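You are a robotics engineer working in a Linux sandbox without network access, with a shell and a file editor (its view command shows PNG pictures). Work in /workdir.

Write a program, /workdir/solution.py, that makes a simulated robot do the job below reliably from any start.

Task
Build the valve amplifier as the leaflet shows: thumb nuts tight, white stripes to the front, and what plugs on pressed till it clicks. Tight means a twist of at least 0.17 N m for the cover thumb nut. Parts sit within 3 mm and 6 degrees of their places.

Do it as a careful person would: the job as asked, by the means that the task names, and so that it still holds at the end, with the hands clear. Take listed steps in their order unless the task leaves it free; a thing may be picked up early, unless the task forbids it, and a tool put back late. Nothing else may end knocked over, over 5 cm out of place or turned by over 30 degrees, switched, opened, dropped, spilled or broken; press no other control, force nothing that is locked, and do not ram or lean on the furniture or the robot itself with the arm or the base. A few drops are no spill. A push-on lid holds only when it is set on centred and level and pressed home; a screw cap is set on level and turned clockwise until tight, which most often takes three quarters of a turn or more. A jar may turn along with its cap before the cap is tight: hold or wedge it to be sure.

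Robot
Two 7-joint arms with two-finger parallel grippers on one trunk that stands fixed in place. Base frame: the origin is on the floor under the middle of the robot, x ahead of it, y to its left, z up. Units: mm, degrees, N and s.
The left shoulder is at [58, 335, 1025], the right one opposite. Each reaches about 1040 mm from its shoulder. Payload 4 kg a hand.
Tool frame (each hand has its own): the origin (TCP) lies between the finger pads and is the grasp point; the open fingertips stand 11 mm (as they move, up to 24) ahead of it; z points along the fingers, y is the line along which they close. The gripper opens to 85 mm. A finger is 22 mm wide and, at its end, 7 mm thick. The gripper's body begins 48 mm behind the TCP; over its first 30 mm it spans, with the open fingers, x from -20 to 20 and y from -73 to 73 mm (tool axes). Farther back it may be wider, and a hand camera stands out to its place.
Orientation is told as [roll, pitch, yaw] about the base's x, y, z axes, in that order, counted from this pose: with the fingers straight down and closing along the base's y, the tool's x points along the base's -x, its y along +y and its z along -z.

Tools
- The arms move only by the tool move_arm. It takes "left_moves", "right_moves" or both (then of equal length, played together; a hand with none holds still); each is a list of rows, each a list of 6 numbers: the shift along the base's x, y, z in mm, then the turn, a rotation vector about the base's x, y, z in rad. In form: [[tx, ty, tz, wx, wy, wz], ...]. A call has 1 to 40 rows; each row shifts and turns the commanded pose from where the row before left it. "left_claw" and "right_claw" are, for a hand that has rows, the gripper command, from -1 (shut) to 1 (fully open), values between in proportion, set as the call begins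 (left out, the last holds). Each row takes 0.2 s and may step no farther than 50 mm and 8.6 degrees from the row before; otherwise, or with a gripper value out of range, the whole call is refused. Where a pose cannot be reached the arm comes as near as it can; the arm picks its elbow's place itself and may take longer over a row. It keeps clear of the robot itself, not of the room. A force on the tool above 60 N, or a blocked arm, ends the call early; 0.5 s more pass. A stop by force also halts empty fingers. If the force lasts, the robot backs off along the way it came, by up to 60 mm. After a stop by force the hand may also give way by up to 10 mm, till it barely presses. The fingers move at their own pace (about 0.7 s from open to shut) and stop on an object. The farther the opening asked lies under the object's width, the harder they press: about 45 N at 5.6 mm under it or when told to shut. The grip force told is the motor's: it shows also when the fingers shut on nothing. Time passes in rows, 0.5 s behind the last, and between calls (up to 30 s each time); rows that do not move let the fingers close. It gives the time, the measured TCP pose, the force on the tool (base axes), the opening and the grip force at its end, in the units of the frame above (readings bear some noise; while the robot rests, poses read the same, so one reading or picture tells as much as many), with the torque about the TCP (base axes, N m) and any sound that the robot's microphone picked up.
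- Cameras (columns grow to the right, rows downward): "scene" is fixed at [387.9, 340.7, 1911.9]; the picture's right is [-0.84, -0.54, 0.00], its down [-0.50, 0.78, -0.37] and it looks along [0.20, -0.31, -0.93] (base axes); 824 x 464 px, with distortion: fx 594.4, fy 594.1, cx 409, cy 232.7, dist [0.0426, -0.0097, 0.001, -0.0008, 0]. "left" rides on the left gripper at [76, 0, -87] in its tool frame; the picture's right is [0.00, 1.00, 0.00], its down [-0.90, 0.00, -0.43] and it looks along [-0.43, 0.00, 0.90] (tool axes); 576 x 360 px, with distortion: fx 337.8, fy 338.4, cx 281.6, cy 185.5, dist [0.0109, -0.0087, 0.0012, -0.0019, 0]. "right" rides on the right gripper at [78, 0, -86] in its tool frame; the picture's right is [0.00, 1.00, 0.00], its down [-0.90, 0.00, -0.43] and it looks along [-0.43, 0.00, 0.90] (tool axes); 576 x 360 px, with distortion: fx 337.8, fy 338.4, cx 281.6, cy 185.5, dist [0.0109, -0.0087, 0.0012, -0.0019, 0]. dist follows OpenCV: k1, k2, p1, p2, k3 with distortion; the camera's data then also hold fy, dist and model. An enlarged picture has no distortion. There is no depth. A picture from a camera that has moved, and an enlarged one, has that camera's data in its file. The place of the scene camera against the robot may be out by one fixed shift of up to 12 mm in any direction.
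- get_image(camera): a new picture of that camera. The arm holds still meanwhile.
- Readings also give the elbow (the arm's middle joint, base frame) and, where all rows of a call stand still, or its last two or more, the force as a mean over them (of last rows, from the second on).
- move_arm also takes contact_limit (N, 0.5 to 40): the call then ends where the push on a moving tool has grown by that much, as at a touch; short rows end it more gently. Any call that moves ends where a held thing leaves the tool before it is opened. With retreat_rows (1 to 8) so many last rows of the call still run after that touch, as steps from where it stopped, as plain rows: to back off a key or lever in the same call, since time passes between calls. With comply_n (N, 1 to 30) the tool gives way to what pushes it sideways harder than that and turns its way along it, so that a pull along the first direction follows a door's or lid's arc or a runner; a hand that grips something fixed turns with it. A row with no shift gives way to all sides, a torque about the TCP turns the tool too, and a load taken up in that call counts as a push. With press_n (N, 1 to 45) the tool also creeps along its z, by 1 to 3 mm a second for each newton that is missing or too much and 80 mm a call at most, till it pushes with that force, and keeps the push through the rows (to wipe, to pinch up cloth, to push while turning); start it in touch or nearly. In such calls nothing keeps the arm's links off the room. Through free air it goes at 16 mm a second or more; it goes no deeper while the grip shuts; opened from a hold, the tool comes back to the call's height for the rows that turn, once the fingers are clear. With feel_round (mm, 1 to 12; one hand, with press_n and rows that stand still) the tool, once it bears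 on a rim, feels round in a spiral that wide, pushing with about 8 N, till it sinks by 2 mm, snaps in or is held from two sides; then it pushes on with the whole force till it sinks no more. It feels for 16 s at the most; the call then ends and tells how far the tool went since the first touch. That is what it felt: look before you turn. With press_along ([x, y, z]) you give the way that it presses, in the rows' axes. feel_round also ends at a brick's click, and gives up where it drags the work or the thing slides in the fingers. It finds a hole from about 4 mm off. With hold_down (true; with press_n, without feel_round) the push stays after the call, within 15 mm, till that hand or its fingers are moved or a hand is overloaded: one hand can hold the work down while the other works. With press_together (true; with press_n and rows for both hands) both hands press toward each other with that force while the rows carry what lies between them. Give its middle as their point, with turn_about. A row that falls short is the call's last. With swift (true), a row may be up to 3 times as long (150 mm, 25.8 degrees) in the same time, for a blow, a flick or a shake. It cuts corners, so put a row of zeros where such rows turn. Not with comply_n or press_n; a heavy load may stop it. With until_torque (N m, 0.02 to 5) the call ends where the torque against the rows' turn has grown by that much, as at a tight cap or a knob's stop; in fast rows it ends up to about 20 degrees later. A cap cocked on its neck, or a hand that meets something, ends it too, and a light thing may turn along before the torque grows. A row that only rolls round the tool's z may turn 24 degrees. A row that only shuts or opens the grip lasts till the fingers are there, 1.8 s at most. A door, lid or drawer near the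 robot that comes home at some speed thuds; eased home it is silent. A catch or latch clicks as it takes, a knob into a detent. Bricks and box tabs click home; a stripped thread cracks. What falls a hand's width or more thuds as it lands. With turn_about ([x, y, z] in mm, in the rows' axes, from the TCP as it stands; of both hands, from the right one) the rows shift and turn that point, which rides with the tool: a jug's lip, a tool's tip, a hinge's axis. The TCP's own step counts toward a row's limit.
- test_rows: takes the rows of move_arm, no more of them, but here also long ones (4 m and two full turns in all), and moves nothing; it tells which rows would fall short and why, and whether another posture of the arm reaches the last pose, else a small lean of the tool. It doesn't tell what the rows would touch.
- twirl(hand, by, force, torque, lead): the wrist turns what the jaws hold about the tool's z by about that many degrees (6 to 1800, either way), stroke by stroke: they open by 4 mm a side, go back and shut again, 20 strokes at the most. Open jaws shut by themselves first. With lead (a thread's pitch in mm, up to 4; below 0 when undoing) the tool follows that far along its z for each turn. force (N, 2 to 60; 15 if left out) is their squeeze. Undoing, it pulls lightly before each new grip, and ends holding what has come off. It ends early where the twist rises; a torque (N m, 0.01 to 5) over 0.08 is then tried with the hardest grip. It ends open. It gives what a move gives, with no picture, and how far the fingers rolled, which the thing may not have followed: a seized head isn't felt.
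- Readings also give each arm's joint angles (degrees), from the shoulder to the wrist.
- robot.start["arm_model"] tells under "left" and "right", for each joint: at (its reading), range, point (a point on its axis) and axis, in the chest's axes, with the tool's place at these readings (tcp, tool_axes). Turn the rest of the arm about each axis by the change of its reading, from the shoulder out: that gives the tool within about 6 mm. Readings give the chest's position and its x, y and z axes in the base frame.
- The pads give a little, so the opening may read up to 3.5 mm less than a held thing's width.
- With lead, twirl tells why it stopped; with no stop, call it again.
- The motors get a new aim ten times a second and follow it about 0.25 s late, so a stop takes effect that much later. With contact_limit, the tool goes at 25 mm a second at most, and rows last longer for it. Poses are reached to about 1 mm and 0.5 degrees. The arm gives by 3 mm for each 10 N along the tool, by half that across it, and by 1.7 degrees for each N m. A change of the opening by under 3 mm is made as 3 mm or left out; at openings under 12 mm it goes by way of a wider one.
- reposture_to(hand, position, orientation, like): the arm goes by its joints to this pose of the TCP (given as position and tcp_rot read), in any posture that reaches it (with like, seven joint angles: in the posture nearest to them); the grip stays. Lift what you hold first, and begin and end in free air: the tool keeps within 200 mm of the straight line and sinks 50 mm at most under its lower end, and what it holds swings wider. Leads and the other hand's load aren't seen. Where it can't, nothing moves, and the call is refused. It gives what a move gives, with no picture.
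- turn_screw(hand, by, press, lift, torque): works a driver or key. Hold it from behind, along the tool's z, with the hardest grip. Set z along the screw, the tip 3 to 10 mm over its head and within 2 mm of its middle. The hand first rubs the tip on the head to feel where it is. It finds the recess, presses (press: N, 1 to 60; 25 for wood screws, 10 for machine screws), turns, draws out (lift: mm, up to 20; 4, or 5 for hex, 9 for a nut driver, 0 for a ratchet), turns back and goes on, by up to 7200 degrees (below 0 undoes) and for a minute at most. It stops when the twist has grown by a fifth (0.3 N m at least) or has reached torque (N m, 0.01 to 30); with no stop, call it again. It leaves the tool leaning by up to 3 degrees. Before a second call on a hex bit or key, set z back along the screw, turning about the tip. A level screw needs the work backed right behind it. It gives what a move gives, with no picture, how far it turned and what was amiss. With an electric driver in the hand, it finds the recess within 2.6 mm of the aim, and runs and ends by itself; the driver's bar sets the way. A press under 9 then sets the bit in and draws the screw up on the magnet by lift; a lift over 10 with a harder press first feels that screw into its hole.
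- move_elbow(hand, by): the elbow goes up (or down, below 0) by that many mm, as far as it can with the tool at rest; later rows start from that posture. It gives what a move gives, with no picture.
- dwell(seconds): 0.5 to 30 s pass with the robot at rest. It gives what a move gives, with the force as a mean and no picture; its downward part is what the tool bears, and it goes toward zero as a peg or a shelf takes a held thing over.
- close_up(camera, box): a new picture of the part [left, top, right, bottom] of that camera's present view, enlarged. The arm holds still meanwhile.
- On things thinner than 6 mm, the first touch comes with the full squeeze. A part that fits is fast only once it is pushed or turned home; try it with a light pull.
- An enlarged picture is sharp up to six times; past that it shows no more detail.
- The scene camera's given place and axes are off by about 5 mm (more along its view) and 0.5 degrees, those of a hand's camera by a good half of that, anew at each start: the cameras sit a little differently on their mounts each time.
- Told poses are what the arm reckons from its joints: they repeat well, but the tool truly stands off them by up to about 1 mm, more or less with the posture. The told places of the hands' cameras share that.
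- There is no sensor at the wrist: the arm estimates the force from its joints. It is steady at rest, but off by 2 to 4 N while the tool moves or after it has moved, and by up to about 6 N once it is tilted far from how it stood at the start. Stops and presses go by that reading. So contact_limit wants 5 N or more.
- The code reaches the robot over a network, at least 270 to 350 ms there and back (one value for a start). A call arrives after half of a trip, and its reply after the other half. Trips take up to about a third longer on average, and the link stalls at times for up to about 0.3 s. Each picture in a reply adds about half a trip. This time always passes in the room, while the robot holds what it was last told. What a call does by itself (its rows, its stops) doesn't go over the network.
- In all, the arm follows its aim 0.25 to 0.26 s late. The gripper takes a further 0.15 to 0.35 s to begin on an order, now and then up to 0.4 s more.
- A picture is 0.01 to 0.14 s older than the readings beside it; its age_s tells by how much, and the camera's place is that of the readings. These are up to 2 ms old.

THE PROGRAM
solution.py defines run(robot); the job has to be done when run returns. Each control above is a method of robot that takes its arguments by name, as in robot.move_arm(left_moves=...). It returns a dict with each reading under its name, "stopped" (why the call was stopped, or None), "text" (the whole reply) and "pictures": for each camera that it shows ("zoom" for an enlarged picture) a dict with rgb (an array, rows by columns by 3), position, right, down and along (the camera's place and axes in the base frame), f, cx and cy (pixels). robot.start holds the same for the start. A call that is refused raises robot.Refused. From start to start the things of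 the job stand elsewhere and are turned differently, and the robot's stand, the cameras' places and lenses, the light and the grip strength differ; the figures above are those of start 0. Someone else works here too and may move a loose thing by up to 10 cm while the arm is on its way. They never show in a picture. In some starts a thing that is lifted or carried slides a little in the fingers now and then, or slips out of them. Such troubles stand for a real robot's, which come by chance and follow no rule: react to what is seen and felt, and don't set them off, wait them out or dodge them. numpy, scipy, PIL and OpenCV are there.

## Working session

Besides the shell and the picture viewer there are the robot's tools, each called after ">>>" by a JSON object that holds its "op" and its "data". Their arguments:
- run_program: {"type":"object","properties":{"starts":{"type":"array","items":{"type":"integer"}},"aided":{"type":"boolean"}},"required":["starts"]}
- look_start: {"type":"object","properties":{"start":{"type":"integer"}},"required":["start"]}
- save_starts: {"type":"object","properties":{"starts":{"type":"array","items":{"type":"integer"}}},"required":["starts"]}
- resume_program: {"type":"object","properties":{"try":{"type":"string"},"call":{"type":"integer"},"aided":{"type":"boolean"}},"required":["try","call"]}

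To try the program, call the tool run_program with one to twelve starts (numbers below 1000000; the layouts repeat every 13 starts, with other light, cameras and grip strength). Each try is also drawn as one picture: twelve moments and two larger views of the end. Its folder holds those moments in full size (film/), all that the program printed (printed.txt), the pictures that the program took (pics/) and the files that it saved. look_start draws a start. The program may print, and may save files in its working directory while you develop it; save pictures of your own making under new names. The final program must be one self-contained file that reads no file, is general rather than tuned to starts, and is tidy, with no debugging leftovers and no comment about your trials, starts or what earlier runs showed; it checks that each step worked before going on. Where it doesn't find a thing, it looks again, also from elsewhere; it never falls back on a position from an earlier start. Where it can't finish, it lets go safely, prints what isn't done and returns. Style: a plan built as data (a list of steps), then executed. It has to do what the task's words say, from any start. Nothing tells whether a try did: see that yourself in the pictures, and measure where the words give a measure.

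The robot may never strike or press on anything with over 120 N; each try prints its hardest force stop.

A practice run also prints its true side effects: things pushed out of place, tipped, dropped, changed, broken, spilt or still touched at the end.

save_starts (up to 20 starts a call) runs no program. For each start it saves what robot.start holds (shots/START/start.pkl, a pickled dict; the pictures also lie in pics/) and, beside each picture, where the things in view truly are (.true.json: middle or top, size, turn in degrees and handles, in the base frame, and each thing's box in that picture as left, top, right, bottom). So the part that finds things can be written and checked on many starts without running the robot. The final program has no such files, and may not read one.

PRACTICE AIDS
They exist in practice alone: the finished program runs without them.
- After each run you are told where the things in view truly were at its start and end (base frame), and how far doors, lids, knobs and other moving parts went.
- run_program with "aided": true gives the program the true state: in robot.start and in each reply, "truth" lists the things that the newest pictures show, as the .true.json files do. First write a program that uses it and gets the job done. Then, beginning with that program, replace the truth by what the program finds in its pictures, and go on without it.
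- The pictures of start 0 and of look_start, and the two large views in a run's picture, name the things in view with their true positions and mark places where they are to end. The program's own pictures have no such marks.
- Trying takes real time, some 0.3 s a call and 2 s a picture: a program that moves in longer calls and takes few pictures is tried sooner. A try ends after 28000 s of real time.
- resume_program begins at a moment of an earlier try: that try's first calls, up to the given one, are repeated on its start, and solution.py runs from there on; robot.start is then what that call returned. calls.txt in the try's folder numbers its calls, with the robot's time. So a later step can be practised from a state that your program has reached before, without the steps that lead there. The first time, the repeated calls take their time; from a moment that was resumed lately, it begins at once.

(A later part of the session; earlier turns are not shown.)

```bash
cd /workdir; cat src/10_geom.py src/30_parts.py src/40_view.py
```

```text
import contextlib
import functools
import heapq
import itertools
import re
from dataclasses import dataclass

import cv2
import numpy as np
from scipy import ndimage
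from scipy.spatial.transform import Rotation

# ---------------------------------------------------------------------------
# Poses: 4 x 4 matrices, in mm and degrees
# ---------------------------------------------------------------------------

X, Y, Z = np.eye(3)


def unit(v):
    v = np.asarray(v, float)
    return v / np.maximum(np.linalg.norm(v, axis=-1, keepdims=True), 1e-12)


def pose(rotation=None, position=(0, 0, 0)):
    T = np.eye(4)
    if rotation is not None:
        T[:3, :3] = rotation
    T[:3, 3] = position
    return T


def shift(*offset):
    return pose(None, offset[0] if len(offset) == 1 else offset)


def raised(T, height):
    return shift(height * Z) @ T


def turn(axis, degrees, about=(0, 0, 0)):
    R = cv2.Rodrigues(unit(axis) * np.radians(degrees))[0]
    return pose(R, about - R @ about)


def twist(step, about):
    """The motion of a shift step[:3] and a rotation vector step[3:] about a point."""
    R = cv2.Rodrigues(np.asarray(step[3:], float))[0]
    return pose(R, about - R @ about + step[:3])


def inverse(T):
    return np.linalg.inv(T)


def apply(T, points):
    return np.asarray(points, float) @ T[:3, :3].T + T[:3, 3]


def carried(poses, points):
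    """These points of a frame, at each of its poses."""
    poses = np.asarray(poses, np.float32)
    return points.astype(np.float32) @ poses[:, :3, :3].swapaxes(1, 2) + poses[:, None, :3, 3]


def rotvec(R):
    return Rotation.from_matrix(R).as_rotvec()


def motion(A, B, about):
    """The shift of a point and the rotation vector that take pose A to pose B."""
    moved = B @ inverse(A)
    return np.r_[apply(moved, about) - about, rotvec(moved[:3, :3])]


def angle_between(A, B):
    return np.degrees(np.linalg.norm(rotvec(A[:3, :3] @ B[:3, :3].T)))


def distance(A, B):
    return np.linalg.norm(A[:3, 3] - B[:3, 3])


def wrap(degrees, period=360):
    return (degrees + period / 2) % period - period / 2


def heading(v):
    return np.degrees(np.arctan2(v[1], v[0]))


def direction(bearing, slant):
    """The unit vector that leans from the upright by the slant, toward this bearing."""
    return (turn(Z, bearing) @ turn(Y, slant))[:3, 2]


def lean(T):
    """How far the z axis of a pose is off the upright."""
    return np.degrees(np.arccos(np.clip(T[2, 2], -1, 1)))


# ---------------------------------------------------------------------------
# The kit. Each part has its origin in the face that it sits on, z up and its stripe toward -y.
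# The chassis has its origin in the middle of its plate, and its front toward -y.
# ---------------------------------------------------------------------------

TABLE_HEIGHT = 750.0  # about; the chassis tells it more closely
PLATE_HEIGHT = 50.0
MAT_THICKNESS = 11.0
MAT_DEPTH = 330.0
SOCKET_HEIGHT = 12.0
RING_HEIGHT = 15.0
STUD_TOP = 61.0

FILTER_SOCKETS = [(-52, 62), (52, 62)]
RECTIFIER_SOCKETS = [(0, -12)]
POWER_SOCKETS = [(-122, -12), (-61, -12), (61, -12), (122, -12)]
DRIVER_SOCKETS = [(-122, -74), (122, -74)]
SOCKETS = FILTER_SOCKETS + RECTIFIER_SOCKETS + POWER_SOCKETS + DRIVER_SOCKETS
STUDS = [(-118, 62), (118, 62)]
FUSE_HOLDER = (0, 62)
SHAFTS = [(-58, -72), (0, -72), (58, -72)]

CHASSIS = Shape(
    lathes=[(c, (16.5, 0, "china side", 16.5, 12, "china", 10.3, 12, "groove", 0, 12)) for c in SOCKETS]
    + [(FUSE_HOLDER, (8.6, 0, "black", 8.6, 22.5, "iron", 4.7, 22.5, "hole", 0, 22.5))]
    + [(c, (3, 43.5, "steel", 3, 60, "steel", 2, STUD_TOP, "steel", 0, STUD_TOP)) for c in STUDS]
    + [(c, (5.7, 0, "steel", 5.7, 2, "steel", 2.9, 2, "steel", 2.9, 15.5, "steel", 2, 16.5, "steel", 0, 16.5))
       for c in SHAFTS],
    boxes=[((-149.7, -104.7, -PLATE_HEIGHT), (149.7, 104.7, 0), "wall", "plate"),
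           ((149.7, -106, -PLATE_HEIGHT), (162, 106, 0.3), "cheek", "cheek"),
           ((-162, -106, -PLATE_HEIGHT), (-149.7, 106, 0.3), "cheek", "cheek")]
    + [((x - 22.5, y - 22.5, 0), (x + 22.5, y + 22.5, 43.5), "iron", "iron") for x, y in STUDS],
    marks=[((x - 1, y - 15.7, 12), (x + 1, y - 11.7, 12.05), "mark") for x, y in SOCKETS])


def octal_base(paint):
    return 0, -12, paint, 4, -12, paint, 4, -9.5, "pins", 9.5, -9.5, "pins", 9.5, 0, paint, 15.3, 0, paint, 15.3, 20


def valve(paint, radius, height):
    dome = [value for angle in np.radians([0, 20, 40, 60, 78])
            for value in (radius * np.cos(angle), height - 13 + 13 * np.sin(angle), "mirror")]
    profile = (*octal_base(paint), "glass", min(radius, 14), 20, "glass", radius, 30, "glass", *dome, 0, height)
    return Shape([((0, 0), profile)], marks=[((-2, -15.4, 1), (2, -15.3, 19.5), "stripe")])


RECTIFIER, POWER_VALVE, DRIVER = valve("black", 18.1, 91.3), valve("brown", 14.4, 77.3), valve("red", 13.4, 57.3)
CAPACITOR = Shape([((0, 0), (*octal_base("black"), "blue", 15, 20.2, "blue", 15, 58.3,
                             "blue", 13.1, 60.4, "blue", 11.4, 60.4, "lid", 0, 60.4))],
                  marks=[((-2, -15.4, 1), (2, -15.3, 57), "stripe")])
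COVER = Shape([((0, 0), (4.5, 49.05, "hole", 0, 49.05))], [((-28.1, -28.1, 0), (28.1, 28.1, 49), "green", "green top")])
NUT = Shape([((0, 0), (0, 0, "hole", 3, 0, "brass", 7, 0, "brass side", 7, 5, "brass", 12.4, 5, "brass side",
                       12.4, 14, "brass", 3, 14, "hole", 0, 14))])
FUSE = Shape([((0, 0), (0, -20, "steel", 3.2, -20, "steel", 3.2, 0, "orange", 9, 0, "orange", 9, 13,
                        "orange", 8, 14, "orange", 0, 14))])
KNOB = Shape([((0, 0), (0, 0, "hole", 4, 0, "black", 13, 0, "black", 13, 17.8, "gloss", 12, 18.8, "gloss", 0, 18.8))],
             marks=[((-1.1, -13.1, 1.2), (1.1, -13, 17.8), "stripe"), ((-1.1, -12, 18.8), (1.1, -1.5, 18.85), "stripe")])
RING = Shape([((0, 0), (18, 0, "wood", 18, RING_HEIGHT, "wood top", 11, RING_HEIGHT, "bore", 11, 0, "mat", 0, 0))])
FUSE_STAND = Shape([((0, 0), (11.8, 0, "wood", 11.8, 21, "wood top", 4.5, 21, "hole", 0, 21))])


@dataclass(eq=False)
class Kind:
    """A kind of thing: its shape, how it comes to rest, and how it goes onto the chassis."""
    name: str
    shape: Shape
    count: int
    radius: float = 0.0  # of the drum on which it lies on its side
    seats: tuple = ()  # its poses on the chassis
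    entry: float = 0.0  # how high over its seat it stands if it misses
    gate: float = 0.0  # once it is lower than this, it has gone in
    home: float = 0.0  # how high over its seat it then comes to rest, till it is made fast
    period: int = 15  # the least turn after which it looks the same, as far as the planner cares
    plug: bool = False  # stands upright only in a ring
    clicks: bool = True

    @property
    def striped(self):
        return bool(self.shape.marks)

    @property
    def least_gain(self):
        return 1.5 * self.shape.radius ** 2

    def standing(self, yaw=0.0):
        return turn(Z, yaw) @ shift(0, 0, RING_HEIGHT if self.plug else FUSE_STAND.high[2] * (self.shape is FUSE))

    def lying(self, yaw):
        return shift(0, 0, self.radius) @ turn(Z, yaw) @ turn(Y, 90) @ shift(-self.shape.middle[2] * Z)

    def rests(self):
        """Its poses on level ground, with its middle over the origin."""
        if self.shape is COVER:
            return [self.standing(yaw) for yaw in range(0, 90, 15)]
        on_its_head = [shift(self.shape.high[2] * Z) @ turn(Y, 180)] * (self.shape in (FUSE, NUT))
        return [self.standing(), *on_its_head, *(self.lying(yaw) for yaw in range(0, 360, 15) if self.radius)]


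def seats(places, height):
    return tuple(shift(x, y, height) for x, y in places)


def plug_kind(name, shape, radius, sockets):
    return Kind(name, shape, len(sockets), radius, seats(sockets, SOCKET_HEIGHT), 12, 6.5, 2.5, period=360, plug=True)


KINDS = {kind.name: kind for kind in (
    Kind("cover", COVER, 2, 28.1, seats(STUDS, 0), entry=44, gate=3, period=90, clicks=False),
    Kind("thumb nut", NUT, 2, 12.2, seats(STUDS, 49), entry=12, gate=9, home=6, clicks=False),
    Kind("fuse carrier", FUSE, 1, 9, seats([FUSE_HOLDER], 22.5), entry=20, gate=16, home=2.5),
    plug_kind("capacitor", CAPACITOR, 15.1, FILTER_SOCKETS),
    plug_kind("rectifier", RECTIFIER, 17.5, RECTIFIER_SOCKETS),
    plug_kind("power valve", POWER_VALVE, 15, POWER_SOCKETS),
    plug_kind("driver valve", DRIVER, 15, DRIVER_SOCKETS),
    Kind("knob", KNOB, 3, 13, seats(SHAFTS, 3), entry=13.5, gate=9, home=1.7, period=360),
    Kind("ring", RING, 9), Kind("fuse stand", FUSE_STAND, 1))}


def fingertip(width):
    """How far the fingertips stand ahead of the TCP at this opening."""
    return np.sqrt(57.15 ** 2 - (width / 2 - 5.7) ** 2) - 32.6


def pad_edges(width):
    """The light edges of the finger pads, as the hand's camera sees them, against the dark of the fingers."""
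    half, tip = width / 2, fingertip(width)
    return Shape(boxes=[((10, -200, -200), (10.7, 200, 200), "rubber", "rubber")],
                 marks=[((10.7, y, tip - 38), (10.75, y + 5.1, tip - 4.1), "pad") for y in (half + 1.7, -half - 6.8)])


@functools.lru_cache(maxsize=None)
def gripper(width):
    """The hand and its wrist in the tool frame, at an opening in whole mm."""
    half, tip, shut = width / 2, fingertip(width), 1 - width / 85
    knuckle = np.array([half + 7, tip - 45])
    corner = np.array([half + 25, tip - 51])
    links = [((12.7, -77.6), knuckle, 19.5, 5), (knuckle, corner, 13.5, 2),
             (corner, (62 - 4 * shut, 26 * shut - 90), 13.5, 4), ((62 - 4 * shut, 26 * shut - 90), (40, -85), 8, 2)]
    side = [((-11, half, tip - 38), (11, half + 7, tip)), ((-7.5, half + 7, tip - 45), (7.5, half + 13, tip - 6))]
    for start, end, depth, count in links:
        side += [((-depth, y - 6, z - 6), (depth, y + 6, z + 6)) for y, z in np.linspace(start, end, count + 1)]
    boxes = side + [((low[0], -high[1], low[2]), (high[0], -low[1], high[2])) for low, high in side]
    boxes += [((-15, -20, -62), (15, 20, -49)), ((-15, -33, -74), (15, 33, -62)), ((-20, -43, -100), (20, 43, -74)),
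              ((-53, -17, -121), (-28, 17, -83)), ((67, -13, -116), (99, 13, -83)), ((38, -6, -126), (70, 6, -103)),
              ((30, -49, -170), (79, 49, -136))]
    barrel = (0, -370, "finger", 62, -370, "finger", 62, -255, "finger", 38, -255, "finger", 38, -98, "finger", 0, -98)
    return Shape([((0, 0), barrel)], [(low, high, "finger", "finger") for low, high in boxes])


@functools.lru_cache(maxsize=None)
def gripper_points(width):
    """Points on the hand, closest together at its fingertips."""
    zones = ((5, -20, 50), (11, -125, -20), (24, -400, -125))
    hulls = [(gripper(width).hull(spacing), low, high) for spacing, low, high in zones]
    return np.vstack([points[(low < points[:, 2]) & (points[:, 2] <= high)] for points, low, high in hulls])


# ---------------------------------------------------------------------------
# Pictures, and fitting a shape to its edges in them
# ---------------------------------------------------------------------------

class View:
    """A picture without distortion, and the pose of its camera (x right, y down, z ahead)."""

    def __init__(self, picture):
        self.hands, self.tool, self.width = [], None, None  # the hand that took it: as a body, and as its readings
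        u, _, vt = np.linalg.svd(np.c_[picture["right"], picture["down"], picture["along"]])
        self.pose = self.told = pose(u @ vt, picture["position"])
        self.f, self.centre = picture["f"], np.array([picture["cx"], picture["cy"]])
        self.rgb = cv2.GaussianBlur(np.asarray(picture["rgb"], np.float32), (0, 0), 0.7)
        self.size, self.softer = np.array(self.rgb.shape[1::-1]), {}

    @property
    def eye(self):
        return self.pose[:3, 3]

    def project(self, points):
        p = (np.asarray(points, float) - self.eye) @ self.pose[:3, :3]
        return p[..., :2] / np.maximum(p[..., 2:], 1e-3) * self.f + self.centre

    def rays(self, pixels):
        p = (np.asarray(pixels, float) - self.centre) / self.f
        return unit(np.concatenate([p, np.ones_like(p[..., :1])], -1) @ self.pose[:3, :3].T)

    def grain(self, points):
        """The size of a pixel in mm at these points."""
        return (np.asarray(points, float) - self.eye) @ self.pose[:3, 2] / self.f

    def shows(self, pixels, margin=2):
        return np.all((pixels >= margin) & (pixels <= self.size - 1 - margin), axis=-1)

    def holds(self, body):
        """Whether some of the body may be in the picture."""
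        grain = self.grain(body.middle)
        return grain > 0 and self.shows(self.project(body.middle), -body.shape.radius / grain)

    def blurred(self, pixels):
        if pixels not in self.softer:
            self.softer[pixels] = cv2.GaussianBlur(self.rgb, (0, 0), pixels)
        return self.softer[pixels]

    def sample(self, pixels, image=None):
        image = self.rgb if image is None else image
        flat = np.asarray(pixels, np.float32).reshape(-1, 2)
        padded = np.resize(flat, (-(-len(flat) // 1024), 1024, 2))
        values = cv2.remap(image, padded, None, cv2.INTER_LINEAR, borderMode=cv2.BORDER_REPLICATE)
        return values.reshape(-1, *image.shape[2:])[:len(flat)].reshape(*pixels.shape[:-1], *image.shape[2:])


class Outline:
    """The edges of a body that a view should show, with the change of colour expected across each."""

    def __init__(self, view, body, others, spacing):
        self.view = view
        local, tangents = body.shape.edges(apply(inverse(body.pose), view.eye), spacing)
        points = apply(body.pose, local)
        keep = view.shows(view.project(points), 4) & (view.grain(points) > 0)
        self.local, self.tangents = local[keep], tangents[keep]
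        points, pixels, normals = self.at(body.pose)
        grain, reach = view.grain(points), np.linalg.norm(points - view.eye, axis=1)
        beside = normals * np.maximum(0.3 / grain, 1.0)[:, None]
        (d0, m0, o0), (d1, m1, o1) = (trace([body, *others, *view.hands], view.eye, view.rays(pixels + side * beside))
                                      for side in (-1, 1))
        slack = 2.5 + 3 * grain
        own = ((o0 == 0) & (np.abs(d0 - reach) < slack + 2)) | ((o1 == 0) & (np.abs(d1 - reach) < slack + 2))
        hidden = ((o0 != 0) & (d0 < reach - 2)) | ((o1 != 0) & (d1 < reach - 2)) | (np.minimum(d0, d1) < reach - slack - 3)
        step = PALETTE[m1] - PALETTE[m0]
        vague = SHINY[m0] | SHINY[m1] | (m0 < 0) | (m1 < 0)
        clear = (m0 != m1) & (vague | (np.linalg.norm(step, axis=1) > 30))
        sides = np.c_[m0, m1]
        apart = (o0 != o1) | (np.maximum(d0, d1) > reach + slack + 6)
        unsure = np.isin(sides, [MATERIAL["glass"], MATERIAL["pins"]]).any(1) & (apart | SHINY[sides].all(1))
        unsure |= (sides == MATERIAL["wall"]).any(1)  # fainter than the shadow at its foot
        keep = own & ~hidden & clear & ~unsure
        self.local, self.tangents = self.local[keep], self.tangents[keep]
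        self.step, self.vague = unit(step[keep]), (vague | (np.abs(step.mean(1)) < 20))[keep]
        self.strength = np.where(vague, 26, np.clip(0.25 * np.linalg.norm(step, axis=1), 13, 26))[keep]

    def at(self, T):
        """The edge points with the body at this pose, their pixels and their normals in the picture."""
        points = apply(T, self.local)
        pixels = self.view.project(points)
        along = unit(self.view.project(points + 0.1 * self.tangents @ T[:3, :3].T) - pixels)
        return points, pixels, np.c_[-along[:, 1], along[:, 0]]

    def responses(self, T, reach):
        """How much the picture looks like each edge, at offsets (mm) across it."""
        points, pixels, normals = self.at(T)
        grain = self.view.grain(points)
        pitch = max(np.median(grain) * 0.7, reach / 25)
        count = int(np.ceil(reach / pitch)) + 3
        offsets = np.arange(-count, count + 1) * pitch
        spots = pixels[:, None] + normals[:, None] * (offsets / grain[:, None])[..., None]
        along = np.c_[normals[:, 1], -normals[:, 0]][:, None]
        colours = sum(self.view.sample(spots + k * along) for k in (-1.5, 0, 1.5)) / 3
        change = (colours[:, 4:] - colours[:, :-4] + colours[:, 3:-1] - colours[:, 1:-3]) / 1.5
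        signed = np.maximum(np.einsum("ijk,ik->ij", change, self.step), 0)
        response = np.where(self.vague[:, None], 0.7 * np.linalg.norm(change, axis=2), signed)
        return offsets[2:-2], response * self.view.shows(spots[:, 2:-2])

    def measure(self, T, reach):
        """For each edge point: the offset (mm) of the likeliest edge nearby, and its weight."""
        offsets, response = self.responses(T, reach)
        inner = response[:, 1:-1]
        peak = (inner >= response[:, :-2]) & (inner > response[:, 2:])
        merit = peak * inner / (inner + 60) * np.exp(-0.5 * (offsets[1:-1] / reach) ** 2)
        rows, best = np.arange(len(response)), merit.argmax(1) + 1
        before, here, after = (response[rows, best + k] for k in (-1, 0, 1))
        fraction = np.clip(0.5 * (after - before) / np.maximum(2 * here - before - after, 1e-6), -0.5, 0.5)
        weight = np.clip(1.3 * here / self.strength - 0.3, 0, 1) * (merit.max(1) > 0)
        return offsets[best] + fraction * (offsets[1] - offsets[0]), weight

    def jacobian(self, T, about):
        """How each edge point moves across its edge (mm) with a shift, and a turn about a point."""
        points, pixels, normals = self.at(T)
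        slant = -np.sum(normals * (pixels - self.view.centre), axis=1) / self.view.f
        across = np.c_[normals, slant] @ self.view.pose[:3, :3].T
        return np.c_[across, np.cross(points - about, across)]


@dataclass
class Fit:
    pose: np.ndarray
    support: float = 0.0  # the share of the expected edges that were seen
    count: int = 0  # how many edge points were seen
    information: np.ndarray = None  # inverse covariance of the pose, about the shape's middle


def belief(shifts, turns, axes=np.eye(3)):
    """The inverse covariance of a pose with these deviations (mm, degrees) along and about the axes."""
    frame = np.kron(np.eye(2), axes)
    return frame @ np.diag(1 / np.r_[np.broadcast_to(shifts, 3), np.radians(np.broadcast_to(turns, 3))] ** 2) @ frame.T


def fit_edges(views, body, prior, others=(), reaches=(3, 2, 1, 0.6), spacing=2.0):
    """Moves a body till its edges lie on those of the pictures. The others may hide it or lie behind it."""
    T, start, about = body.pose, body.pose, body.middle
    views = [view for view in views if view.holds(body)]
    fit = Fit(T)
    for reach in reaches:
        outlines = [Outline(view, Body(body.shape, T), others, spacing) for view in views]
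        outlines = [outline for outline in outlines if len(outline.local) > 3]
        if not outlines:
            return Fit(T)
        for _ in range(2):
            rows, offsets, weights, noise = [], [], [], []
            for outline in outlines:
                grain = np.median(outline.view.grain(apply(T, outline.local)))
                offset, weight = outline.measure(T, max(reach, 1.5 * grain))
                rows.append(outline.jacobian(T, about))
                offsets.append(offset)
                weights.append(weight)
                noise.append(np.full(len(offset), max(0.15, 0.5 * grain)))
            J, offsets, weights, noise = np.vstack(rows), *map(np.concatenate, (offsets, weights, noise))
            so_far, step = motion(start, T, about), np.zeros(6)
            for scale in (reach, reach / 2, reach / 3, reach / 4):
                misfit = (offsets - J @ step) / np.maximum(scale, noise)
                w = weights / (1 + misfit ** 2) ** 2 / (3 * np.maximum(noise, scale / 2)) ** 2
                information = J.T @ (J * w[:, None])
                step = np.linalg.solve(information + prior, J.T @ (w * offsets) - prior @ so_far)
            T = twist(step, about) @ T
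        seen = weights * (np.abs(offsets - J @ step) < 3 * noise)
        fit = Fit(T, seen.sum() / len(seen), int(seen.sum()), information)
    return fit


def slide_to_edges(views, body, motions, others=(), blur=1.0):
    """The pose, out of those that these small motions give, whose edges show best. blur is in mm."""
    poses = np.asarray(motions) @ body.pose
    scores = np.zeros(len(poses))
    for view in (view for view in views if view.holds(body)):
        outline = Outline(view, body, others, max(2.0, body.shape.radius / 30))
        if len(outline.local) > 3:
            points, _, normals = outline.at(body.pose)
            soft = max(1, blur / np.median(view.grain(points)))
            image = view.blurred(round(2 * soft) / 2)
            pixels = view.project(carried(poses, outline.local))
            change = view.sample(pixels + soft * normals, image) - view.sample(pixels - soft * normals, image)
            response = np.where(outline.vague, 0.7 * np.linalg.norm(change, axis=2), np.sum(change * outline.step, 2))
            scores += np.sum(np.tanh(response / 40) * view.shows(pixels), 1)
    return poses[scores.argmax()] if scores.any() else body.pose


def lattice(reach, pitch, axes=np.eye(3)):
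    """Shifts on a grid, up to the reach along each of the axes."""
    steps = [np.arange(-(r // pitch), r // pitch + 1) * pitch for r in np.broadcast_to(reach, 3)]
    return np.array([shift(axes @ offset) for offset in itertools.product(*steps)])
```

```bash
cd /workdir; cat src/50_arm.py src/52_room.py src/54_look.py
```

```text
# ---------------------------------------------------------------------------
# The arms' kinematics
# ---------------------------------------------------------------------------

FINGERS_DOWN = np.diag([-1.0, 1.0, -1.0])


def tool_pose(position, yaw=0.0, tilt=0.0):
    """Fingers down, then tilted so that the wrist comes over to the camera's side, then turned."""
    return shift(position) @ turn(Z, yaw) @ turn(Y, -tilt) @ pose(FINGERS_DOWN)


def swing(a, b):
    """The rotation vector of the shortest turn from one direction to another."""
    axis = np.cross(a, b)
    return unit(axis) * np.arctan2(np.linalg.norm(axis), a @ b)


def blend(A, B, long_way=False, step=45.0, step_angle=8.2):
    """Evenly spaced poses from A (left out) to B: the z axis swings over while the tool rolls about it."""
    over = swing(A[:3, 2], B[:3, 2])
    roll = np.radians(heading((cv2.Rodrigues(over)[0] @ A[:3, :3]).T @ B[:3, 0]))
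    roll -= np.copysign(2 * np.pi, roll) * long_way
    degrees = np.degrees(np.hypot(np.linalg.norm(over), roll))
    count = max(1, int(np.ceil(max(distance(A, B) / step, degrees / step_angle))))
    return [pose(cv2.Rodrigues(s * over)[0] @ A[:3, :3] @ cv2.Rodrigues(s * roll * Z)[0],
                 A[:3, 3] + s * (B[:3, 3] - A[:3, 3])) for s in np.arange(1, count + 1) / count]


def euler_zyz(R):
    """Both sets of z-y-z angles (degrees) of these rotations, along a new first axis."""
    a = np.stack([np.arctan2(R[..., 1, 2], R[..., 0, 2]), np.arccos(np.clip(R[..., 2, 2], -1, 1)),
                  np.arctan2(R[..., 2, 1], -R[..., 2, 0])], -1)
    return np.degrees(np.stack([a, a * [1, -1, 1] + [np.pi, 0, np.pi]]))


class Kinematics:
    """A seven-joint arm: ball shoulder, elbow, ball wrist."""

    def __init__(self, model, chest):
        self.points, self.axes = apply(chest, model["point"]), np.array(model["axis"]) @ chest[:3, :3].T
        self.tool = chest @ pose(np.transpose(model["tool_axes"]), model["tcp"])
        for i in reversed(range(7)):  # undo the joints, which leaves the arm stretched upward
            back = turn(self.axes[i], -model["at"][i], self.points[i])
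            self.points[i + 1:] = apply(back, self.points[i + 1:])
            self.axes[i + 1:] = self.axes[i + 1:] @ back[:3, :3].T
            self.tool = back @ self.tool
        self.signs = np.sign(self.axes.sum(1))
        self.limits = np.array(model["range"], float)
        self.shoulder = self.points[1]
        self.upper, self.fore, self.hand = np.diff([*self.points[[1, 3, 5], 2], self.tool[2, 3]])

    def forward(self, q):
        """The tool's pose, the Jacobian (mm and rad per rad) and the elbow at these joint angles."""
        T, points, axes = np.eye(4), np.zeros((7, 3)), np.zeros((7, 3))
        for i in range(7):
            points[i], axes[i] = apply(T, self.points[i]), T[:3, :3] @ self.axes[i]
            T = T @ turn(self.axes[i], q[i], self.points[i])
        T = T @ self.tool
        return T, np.vstack([np.cross(axes, T[:3, 3] - points).T, axes.T]), points[3]

    def ease(self, q, elbow):
        """How far (degrees) a posture is from joint stops, a straight elbow or wrist, and the table."""
        stops = np.minimum(q - self.limits[:, 0], self.limits[:, 1] - q).min(-1)
        return np.minimum.reduce([stops, q[..., 3] - 12, np.abs(q[..., 5]) - 4, (elbow[..., 2] - 1020) / 5])

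    def follow(self, q, path):
        """The joint angles at the end of a path that is followed with the least motion, and the least ease."""
        q, least = np.array(q, float), np.inf
        weights = np.r_[1, 1, 1, 300, 300, 300]
        for goal in path:
            for _ in range(6):
                T, J, elbow = self.forward(q)
                error = weights * np.r_[goal[:3, 3] - T[:3, 3], rotvec(goal[:3, :3] @ T[:3, :3].T)]
                if np.linalg.norm(error) < 1.5:
                    break
                J = J * weights[:, None]
                q += np.degrees(J.T @ np.linalg.solve(J @ J.T + 100 * np.eye(6), error))
            else:
                return q, -90.0
            least = min(least, self.ease(q, elbow))
        return q, least

    def postures(self, goals):
        """For each goal: joint angles for a range of elbow places and both wrist flips, and their ease."""
        goals = np.asarray(goals)
        to_wrist = goals[:, :3, 3] - self.hand * goals[:, :3, 2] - self.shoulder
        span = np.linalg.norm(to_wrist, axis=1)[:, None, None]
        line = unit(to_wrist)[:, None]
        side = unit(np.cross(Z, line))
        swivel = np.radians(np.arange(-84, 85, 12))[:, None]
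        out = np.cross(line, side) * np.cos(swivel) + side * np.sin(swivel)
        cosine = np.clip((span ** 2 + self.upper ** 2 - self.fore ** 2) / (2 * span * self.upper), -1, 1)
        upper = line * cosine + out * np.sqrt(1 - cosine ** 2)
        fore = unit(to_wrist[:, None] - self.upper * upper)
        hinge = np.cross(out, line)
        frame = [np.stack([np.cross(hinge, link), hinge, link], -1) for link in (upper, fore)]
        bend = np.degrees(np.arccos(np.clip(np.sum(upper * fore, -1), -1, 1)))[..., None]
        wrist = euler_zyz(frame[1].swapaxes(-1, -2) @ (goals[:, :3, :3] @ self.tool[:3, :3].T)[:, None])
        trunk = np.concatenate([euler_zyz(frame[0])[0], bend], -1)
        q = wrap(np.concatenate([np.stack([trunk, trunk]), wrist], -1) * self.signs)
        return q, self.ease(q, np.stack([self.shoulder + self.upper * upper] * 2))


# ---------------------------------------------------------------------------
# Free room: a height map of what stands on the table, and paths over it
# ---------------------------------------------------------------------------

CELL = 2.0
MAP_CORNER = np.array([300.0, -760.0])
MAP_SIZE = np.array([400, 760])
MAP_PLACES = MAP_CORNER + CELL * np.stack(np.indices(MAP_SIZE), -1)


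def cells(points):
    index = np.clip(np.rint((points[..., :2] - MAP_CORNER) / CELL), 0, MAP_SIZE - 1).astype(np.intp)
    return index[..., 0], index[..., 1]


def disc(radius):
    reach = int(radius / CELL)
    return (np.hypot(*(np.indices((2 * reach + 1,) * 2) - reach)) <= radius / CELL).astype(np.uint8)


class Terrain:
    def __init__(self, ground, bodies=(), clearance=8):
        self.ground, self.clearance, self.maps = ground, clearance, {}
        self.things = np.zeros(MAP_SIZE, np.float32)
        for body in bodies:
            points = apply(body.pose, body.shape.skin(1.3)[0])
            np.maximum.at(self.things, cells(points), points[:, 2].astype(np.float32))

    def grown(self, margin):
        if margin not in self.maps:
            self.maps[margin] = np.maximum(cv2.dilate(self.things, disc(margin)) + 0.6 * margin, self.ground + 1)
        return self.maps[margin]

    def depth(self, points, margin):
        """How far each point reaches into the ground, or into the margin around things."""
        return np.maximum(self.grown(margin)[cells(points)] - points[..., 2], 0)

    def headroom(self, poses, load):
        """How far each pose has to rise to take the load well over everything."""
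        return self.depth(carried(poses, load) - self.clearance * Z, 12).max(1)

    def arch(self, A, B, load, long_way=False):
        """Rows from A to B in an arch that takes the load over everything."""
        line = np.array([A, *blend(A, B, long_way, step=8, step_angle=2.5)])
        floor = line[:, 2, 3] + self.headroom(line, load)
        floor[1:-1] = np.maximum(floor[1:-1], ndimage.maximum_filter1d(floor * (floor > line[:, 2, 3]), 5)[1:-1])
        line[:, 2, 3] = upper_hull(floor)
        corners = [[A, line[0]], line, [line[-1], B]]
        return [T for leg in corners if len(leg) > 2 or distance(*leg) > 1 or leg is line for T in thin_out(leg)]


def upper_hull(heights):
    """The lowest curve over these heights that has no dip."""
    index = np.arange(len(heights))
    corners = [0]
    while corners[-1] < index[-1]:
        last = corners[-1]
        corners.append(last + 1 + int(np.argmax((heights[last + 1:] - heights[last]) / (index[last + 1:] - last))))
    return np.interp(index, corners, heights[corners])


def thin_out(line):
    """As few rows as follow this dense line of poses."""
    dense = [line[0]] + [T for A, B in zip(line, line[1:]) for T in blend(A, B, step=8, step_angle=1.4)]
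    rows, last = [], dense[0]
    for here, after in zip(dense[1:], dense[2:]):
        if distance(last, after) > 47 or angle_between(last, after) > 8.4:
            rows.append(last := here)
    return rows + [dense[-1]]


# ---------------------------------------------------------------------------
# Looking closely at things that are known
# ---------------------------------------------------------------------------

def around(point, radius):
    return point + radius * np.vstack([np.eye(3), -np.eye(3)])


def in_sight(view, points, bodies):
    """Which of these points the view holds, with none of the bodies in front of them."""
    nearest = trace([*bodies, *view.hands], view.eye, unit(points - view.eye))[0]
    return view.shows(view.project(points)) & (nearest > np.linalg.norm(points - view.eye, axis=1) - 1.5)


def sighting(view, body, others):
    """The share of a body's near side that shows, and how much more its colours are its own than the backdrop's."""
    points, normals, materials, areas = body.shape.skin(max(2.5, body.shape.radius / 9))
    points, normals = apply(body.pose, points), normals @ body.pose[:3, :3].T
    rays = unit(points - view.eye)
    weight = areas * np.maximum(-np.sum(rays * normals, 1), 0)
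    shown = weight * in_sight(view, points, [body, *others])
    odds, index = likelihoods(view.sample(view.project(points))), np.arange(len(points))
    gains = np.clip(odds[materials, index] - odds[np.maximum(trace(others, view.eye, rays)[1], 0), index], -DOUBT[materials], 5)
    return shown.sum() / weight.sum(), shown @ gains / max(shown.sum(), 1e-6)


def shows_well(view, body, others, share):
    steep = unit(view.eye - body.middle)[2] > STEEP_ENOUGH
    return steep and view.holds(body) and sighting(view, body, others)[0] > share


def stripe_scores(view, poses, line, half_width, bodies):
    """For each pose: how much lighter the picture is along this line than to both sides of it."""
    shown = in_sight(view, carried(poses, line).astype(float).reshape(-1, 3), bodies).reshape(len(poses), -1)
    lanes = [view.sample(view.project(carried(poses, line + x * X))).min(-1)
             for x in (-half_width - 1.1, -half_width / 2, half_width / 2, half_width + 1.1)]
    contrast = np.minimum(lanes[1], lanes[2]) - np.maximum(lanes[0], lanes[3])
    return np.sum(contrast * shown, 1) / np.maximum(shown.sum(1), 5)


def side_stripe(view, shape, T, others):
    """A plug's pose, turned till its stripe lies where the view shows it, or None; and whether it faces the view."""
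    low, high = map(np.array, shape.marks[0][:2])
    line, yaws = np.linspace(low, high, 12)[1:-1] * [0, 1, 1], np.arange(0, 360, 1.5)
    poses = np.array([T @ turn(Z, yaw) for yaw in yaws])
    to_eye = unit(view.eye - carried(poses, line)[:, 0])
    across, facing, _ = np.einsum("ki,kij->jk", to_eye, poses[:, :3, :3] * [1, -1, 1])
    scores = stripe_scores(view, poses, line, high[0], [Body(shape, T), *others]) * (facing > 0.08)
    best = scores.argmax()
    log('stripe', round(scores.max()), round(facing[best], 2), round(across[best], 2), np.sort(scores[np.abs(wrap(yaws - yaws[best])) > 20])[-1].round())  #DEV
    if scores[best] < 30:
        return None, False
    offsets = wrap(yaws - yaws[best])
    weights = np.maximum(scores - scores[best] / 2, 0) * (np.abs(offsets) < 12)
    T = poses[best] @ turn(Z, weights @ offsets / weights.sum())
    T = fit_edges([view], Body(shape, T), belief(0.3, (0.3, 0.3, 2), T[:3, :3]), others, (0.8, 0.5), 1.0).pose
    return T, facing[best] > max(0.13, 0.7 * abs(across[best]))


def top_stripe(view, T, others):
    """A knob's pose, turned as the stripe on its top runs, wherever that lies; None if the view shows none."""
    low, high = map(np.array, KNOB.marks[1][:2])
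    line, bodies = np.linspace(low, high, 12)[1:-1] * [0, 1, 1], [Body(KNOB, T), *others]
    if unit(view.eye - T[:3, 3]) @ T[:3, 2] < 0.4:
        return None
    poses = np.array([T @ turn(Z, yaw) @ shift(x * X) for yaw in range(0, 360, 4) for x in np.arange(-2.4, 2.5, 0.8)])
    scores = stripe_scores(view, poses, line, high[0], bodies)
    log('top stripe', round(scores.max()))  #DEV
    lane, across = poses[scores.argmax()], np.linspace(-2.6, 2.6, 41)
    for _ in range(2):
        points = apply(lane, line[:, None] + across[:, None] * X)
        light = view.sample(view.project(points)).min(-1)
        light -= np.linspace(light[:, :3].mean(1), light[:, -3:].mean(1), len(across)).T
        rows = in_sight(view, points[:, 10:31:10].reshape(-1, 3), bodies).reshape(len(line), -1).all(1)
        rows &= light.max(1) > max(25, 0.6 * np.median(light.max(1)))
        if rows.sum() < 6 or scores.max() < 25:
            return None
        weights = np.clip(light[rows] / light[rows].max(1, keepdims=True) - 0.35, 0, 0.3)
        slope, offset = np.polyfit(line[rows, 1], weights @ across / weights.sum(1), 1)
        lane = lane @ shift(offset * X) @ turn(Z, -np.degrees(np.arctan(slope)))
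    return pose(lane[:3, :3], T[:3, 3])


def find_stripe(view, shape, T, others):
    """The pose, turned about its axis to its stripe; None if the view does not show that squarely."""
    if shape is KNOB:
        return top_stripe(view, T, others)
    T, squarely = side_stripe(view, shape, T, others)
    return T if squarely else None


def read_stripe(view, thing, others):
    """Turns a thing to its stripe if the view shows that. A knob shows by it which of its ends is the top."""
    for T in [thing.pose] + [thing.overturned] * (not thing.kind.plug):
        T = find_stripe(view, thing.kind.shape, T, others)
        if T is not None:
            thing.pose, thing.stripe_seen = T, True
            return True
    return False


def review(scene, views, target=None):
    """Refits the loose things that these views show well, and seeks those that are lacking. Gives those seen."""
    confirmed, doubted = [], {}
    for thing in [thing for thing in scene.things if not thing.mounted]:
        others, sought = scene.bodies(thing), thing is target
        showing = [view for view in views if shows_well(view, thing, others, 0.35 if sought else 0.7)]
        if showing:
            fit = scene.fit(thing, showing, 7.5 if sought else 3)
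            in_place, likeness = (max(sighting(view, Body(thing.shape, T), others)[1] for view in showing) for T in (thing.pose, fit.pose))
            log('review', sought, thing.kind.name, round(lean(fit.pose)), thing.middle, apply(fit.pose, thing.shape.middle) - thing.middle, round(fit.support, 2), fit.count, round(likeness, 1), round(in_place, 1))  #DEV
            close = distance(fit.pose, thing.pose) < 3
            needed = 0.45 if sought and close and likeness > 1 else 0.62 if likeness > 0.5 else 0.8 if close else np.inf
            if fit.support > needed and fit.count > 8 + 10 * (not close):
                thing.pose = fit.pose
                confirmed.append(thing)
            elif thing.kind.seats and (sought or in_place < -0.5 and fit.support < 0.55):
                doubted[thing] = in_place
    scene.things = [thing for thing in scene.things if thing not in doubted]
    found = []
    if any(scene.lacking(kind) for kind in KINDS.values() if kind.seats):
        known = len(scene.things)
        scene.search([Evidence(view) for view in views])
        found = scene.things[known:]
        log('searched', [(t.kind.name, t.middle.round(), round(lean(t.pose))) for t in found])  #DEV
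    for thing, likeness in doubted.items():
        again = next((new for new in found if new.kind is thing.kind and new in scene.things and thing.lies_like(new)), None)
        if again:
            thing.pose = shift(again.middle - thing.middle) @ thing.pose
            scene.things[scene.things.index(again)] = thing
            confirmed.append(thing)
        elif likeness > 1 and thing is not target and scene.lacking(thing.kind) > 0 and not scene.clashes(thing):
            scene.things.append(thing)
    return confirmed + found


def squared(kind, grasp):
    """The grasp once the fingers have closed, which centres the thing and lays its sides flat on the pads."""
    T = inverse(grasp)
    jaws = T[1, :3]
    nearest = np.eye(3)[np.abs(jaws).argmax()] * np.sign(jaws[np.abs(jaws).argmax()])
    flat = nearest if kind.shape is COVER or nearest[2] else jaws * [1, 1, 0]
    pivot = apply(T, kind.shape.middle)
    T = twist(np.r_[0, -pivot[1], 0, swing(T[:3, :3] @ unit(flat), Y)], pivot) @ T
    return inverse(T)


def fit_held(views, thing, others):
    """The fit of a thing between the fingers. It may have slid down the pads, or turned between them.

    The first view is the holding hand's own, which can follow it only a little way. A second one is from the side."""
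    tool = views[0].hands[0].pose
    jaws, pads = tool[:3, 1], apply(tool, 12 * Z)
    up = unit(Z - jaws * jaws[2])
    axes = np.c_[np.cross(jaws, up), jaws, up]

    def settle(T, seen_in, shifts, pitch):
        skew = 2.5 if thing.kind.shape is FUSE else 0.7  # its short head does little to line it up with the pads
        return fit_edges(seen_in, Body(thing.shape, T), belief(shifts, (skew, pitch, 1.5), axes), others, (1.5, 1, 0.6), 1.5)

    def motions(slides, angles):
        return [shift(-slide * up) @ turn(jaws, angle, pads) for slide in slides for angle in angles]

    def colours(fit):
        return sum(np.prod(sighting(view, Body(thing.shape, fit.pose), others)) for view in views)

    still = settle(thing.pose, views[:1], 0.7, 1.2)
    if len(views) > 1:
        near = settle(slide_to_edges(views[1:], thing, motions(range(-2, 3), [0]), others), views, (0.7, 0.7, 2), 1.2)
        starts = [M @ thing.pose for M in motions(np.arange(0, min(thing.shape.high[2] / 2, 36), 12), (0, -18, 18))]
        fine = [across @ M for M in motions(np.arange(-6, 6.1, 1.5), range(-9, 10, 3)) for across in lattice((2, 0, 0), 2, axes)]
        poses = [slide_to_edges(views, Body(thing.shape, T), fine, others) for T in starts]
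    else:
        near, poses = still, [slide_to_edges(views, thing, motions(range(13), range(-15, 16, 3)), others)]
    slid = max((settle(T, views, (1, 0.7, 1.5), 2) for T in poses), key=lambda fit: fit.count * fit.support)
    log('held', len(views), *[x for f in (near, slid) for x in (round(f.support, 2), f.count, round(colours(f), 2), motion(thing.pose, f.pose, thing.middle).reshape(2, 3) @ axes * [[1], [57.3]])])  #DEV
    DEV['held'] = [(f, colours(f)) for f in (still, near, slid)]  #DEV
    better = slid.count > 1.1 * near.count + 3 and slid.support > near.support + 0.06 and colours(slid) > colours(near) + 0.03
    return slid if better else near if distance(near.pose, thing.pose) > 2.8 and near.support > 0.55 else still


def follow_chassis(view, scene, extra=()):
    """Refits the chassis close to where it is thought to be. Tells whether the view leaves no doubt that it is there."""
    built, others = scene.built()
    built.pose = raised(built.pose, scene.ground.max() + PLATE_HEIGHT - built.pose[2, 3])
    fit = fit_edges([view], built, belief((3, 3, 0.8), (0.01, 0.01, 0.7)), [*others, *extra], (4, 2, 1, 0.6), 3.0)
    log('chassis', round(fit.support, 2), fit.count, motion(scene.chassis.pose, fit.pose, scene.chassis.middle) * [1, 1, 1, 57, 57, 57])  #DEV
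    if fit.support > 0.45 and fit.count > 30:
        scene.move_chassis(fit.pose)
    return fit.support > 0.35
```

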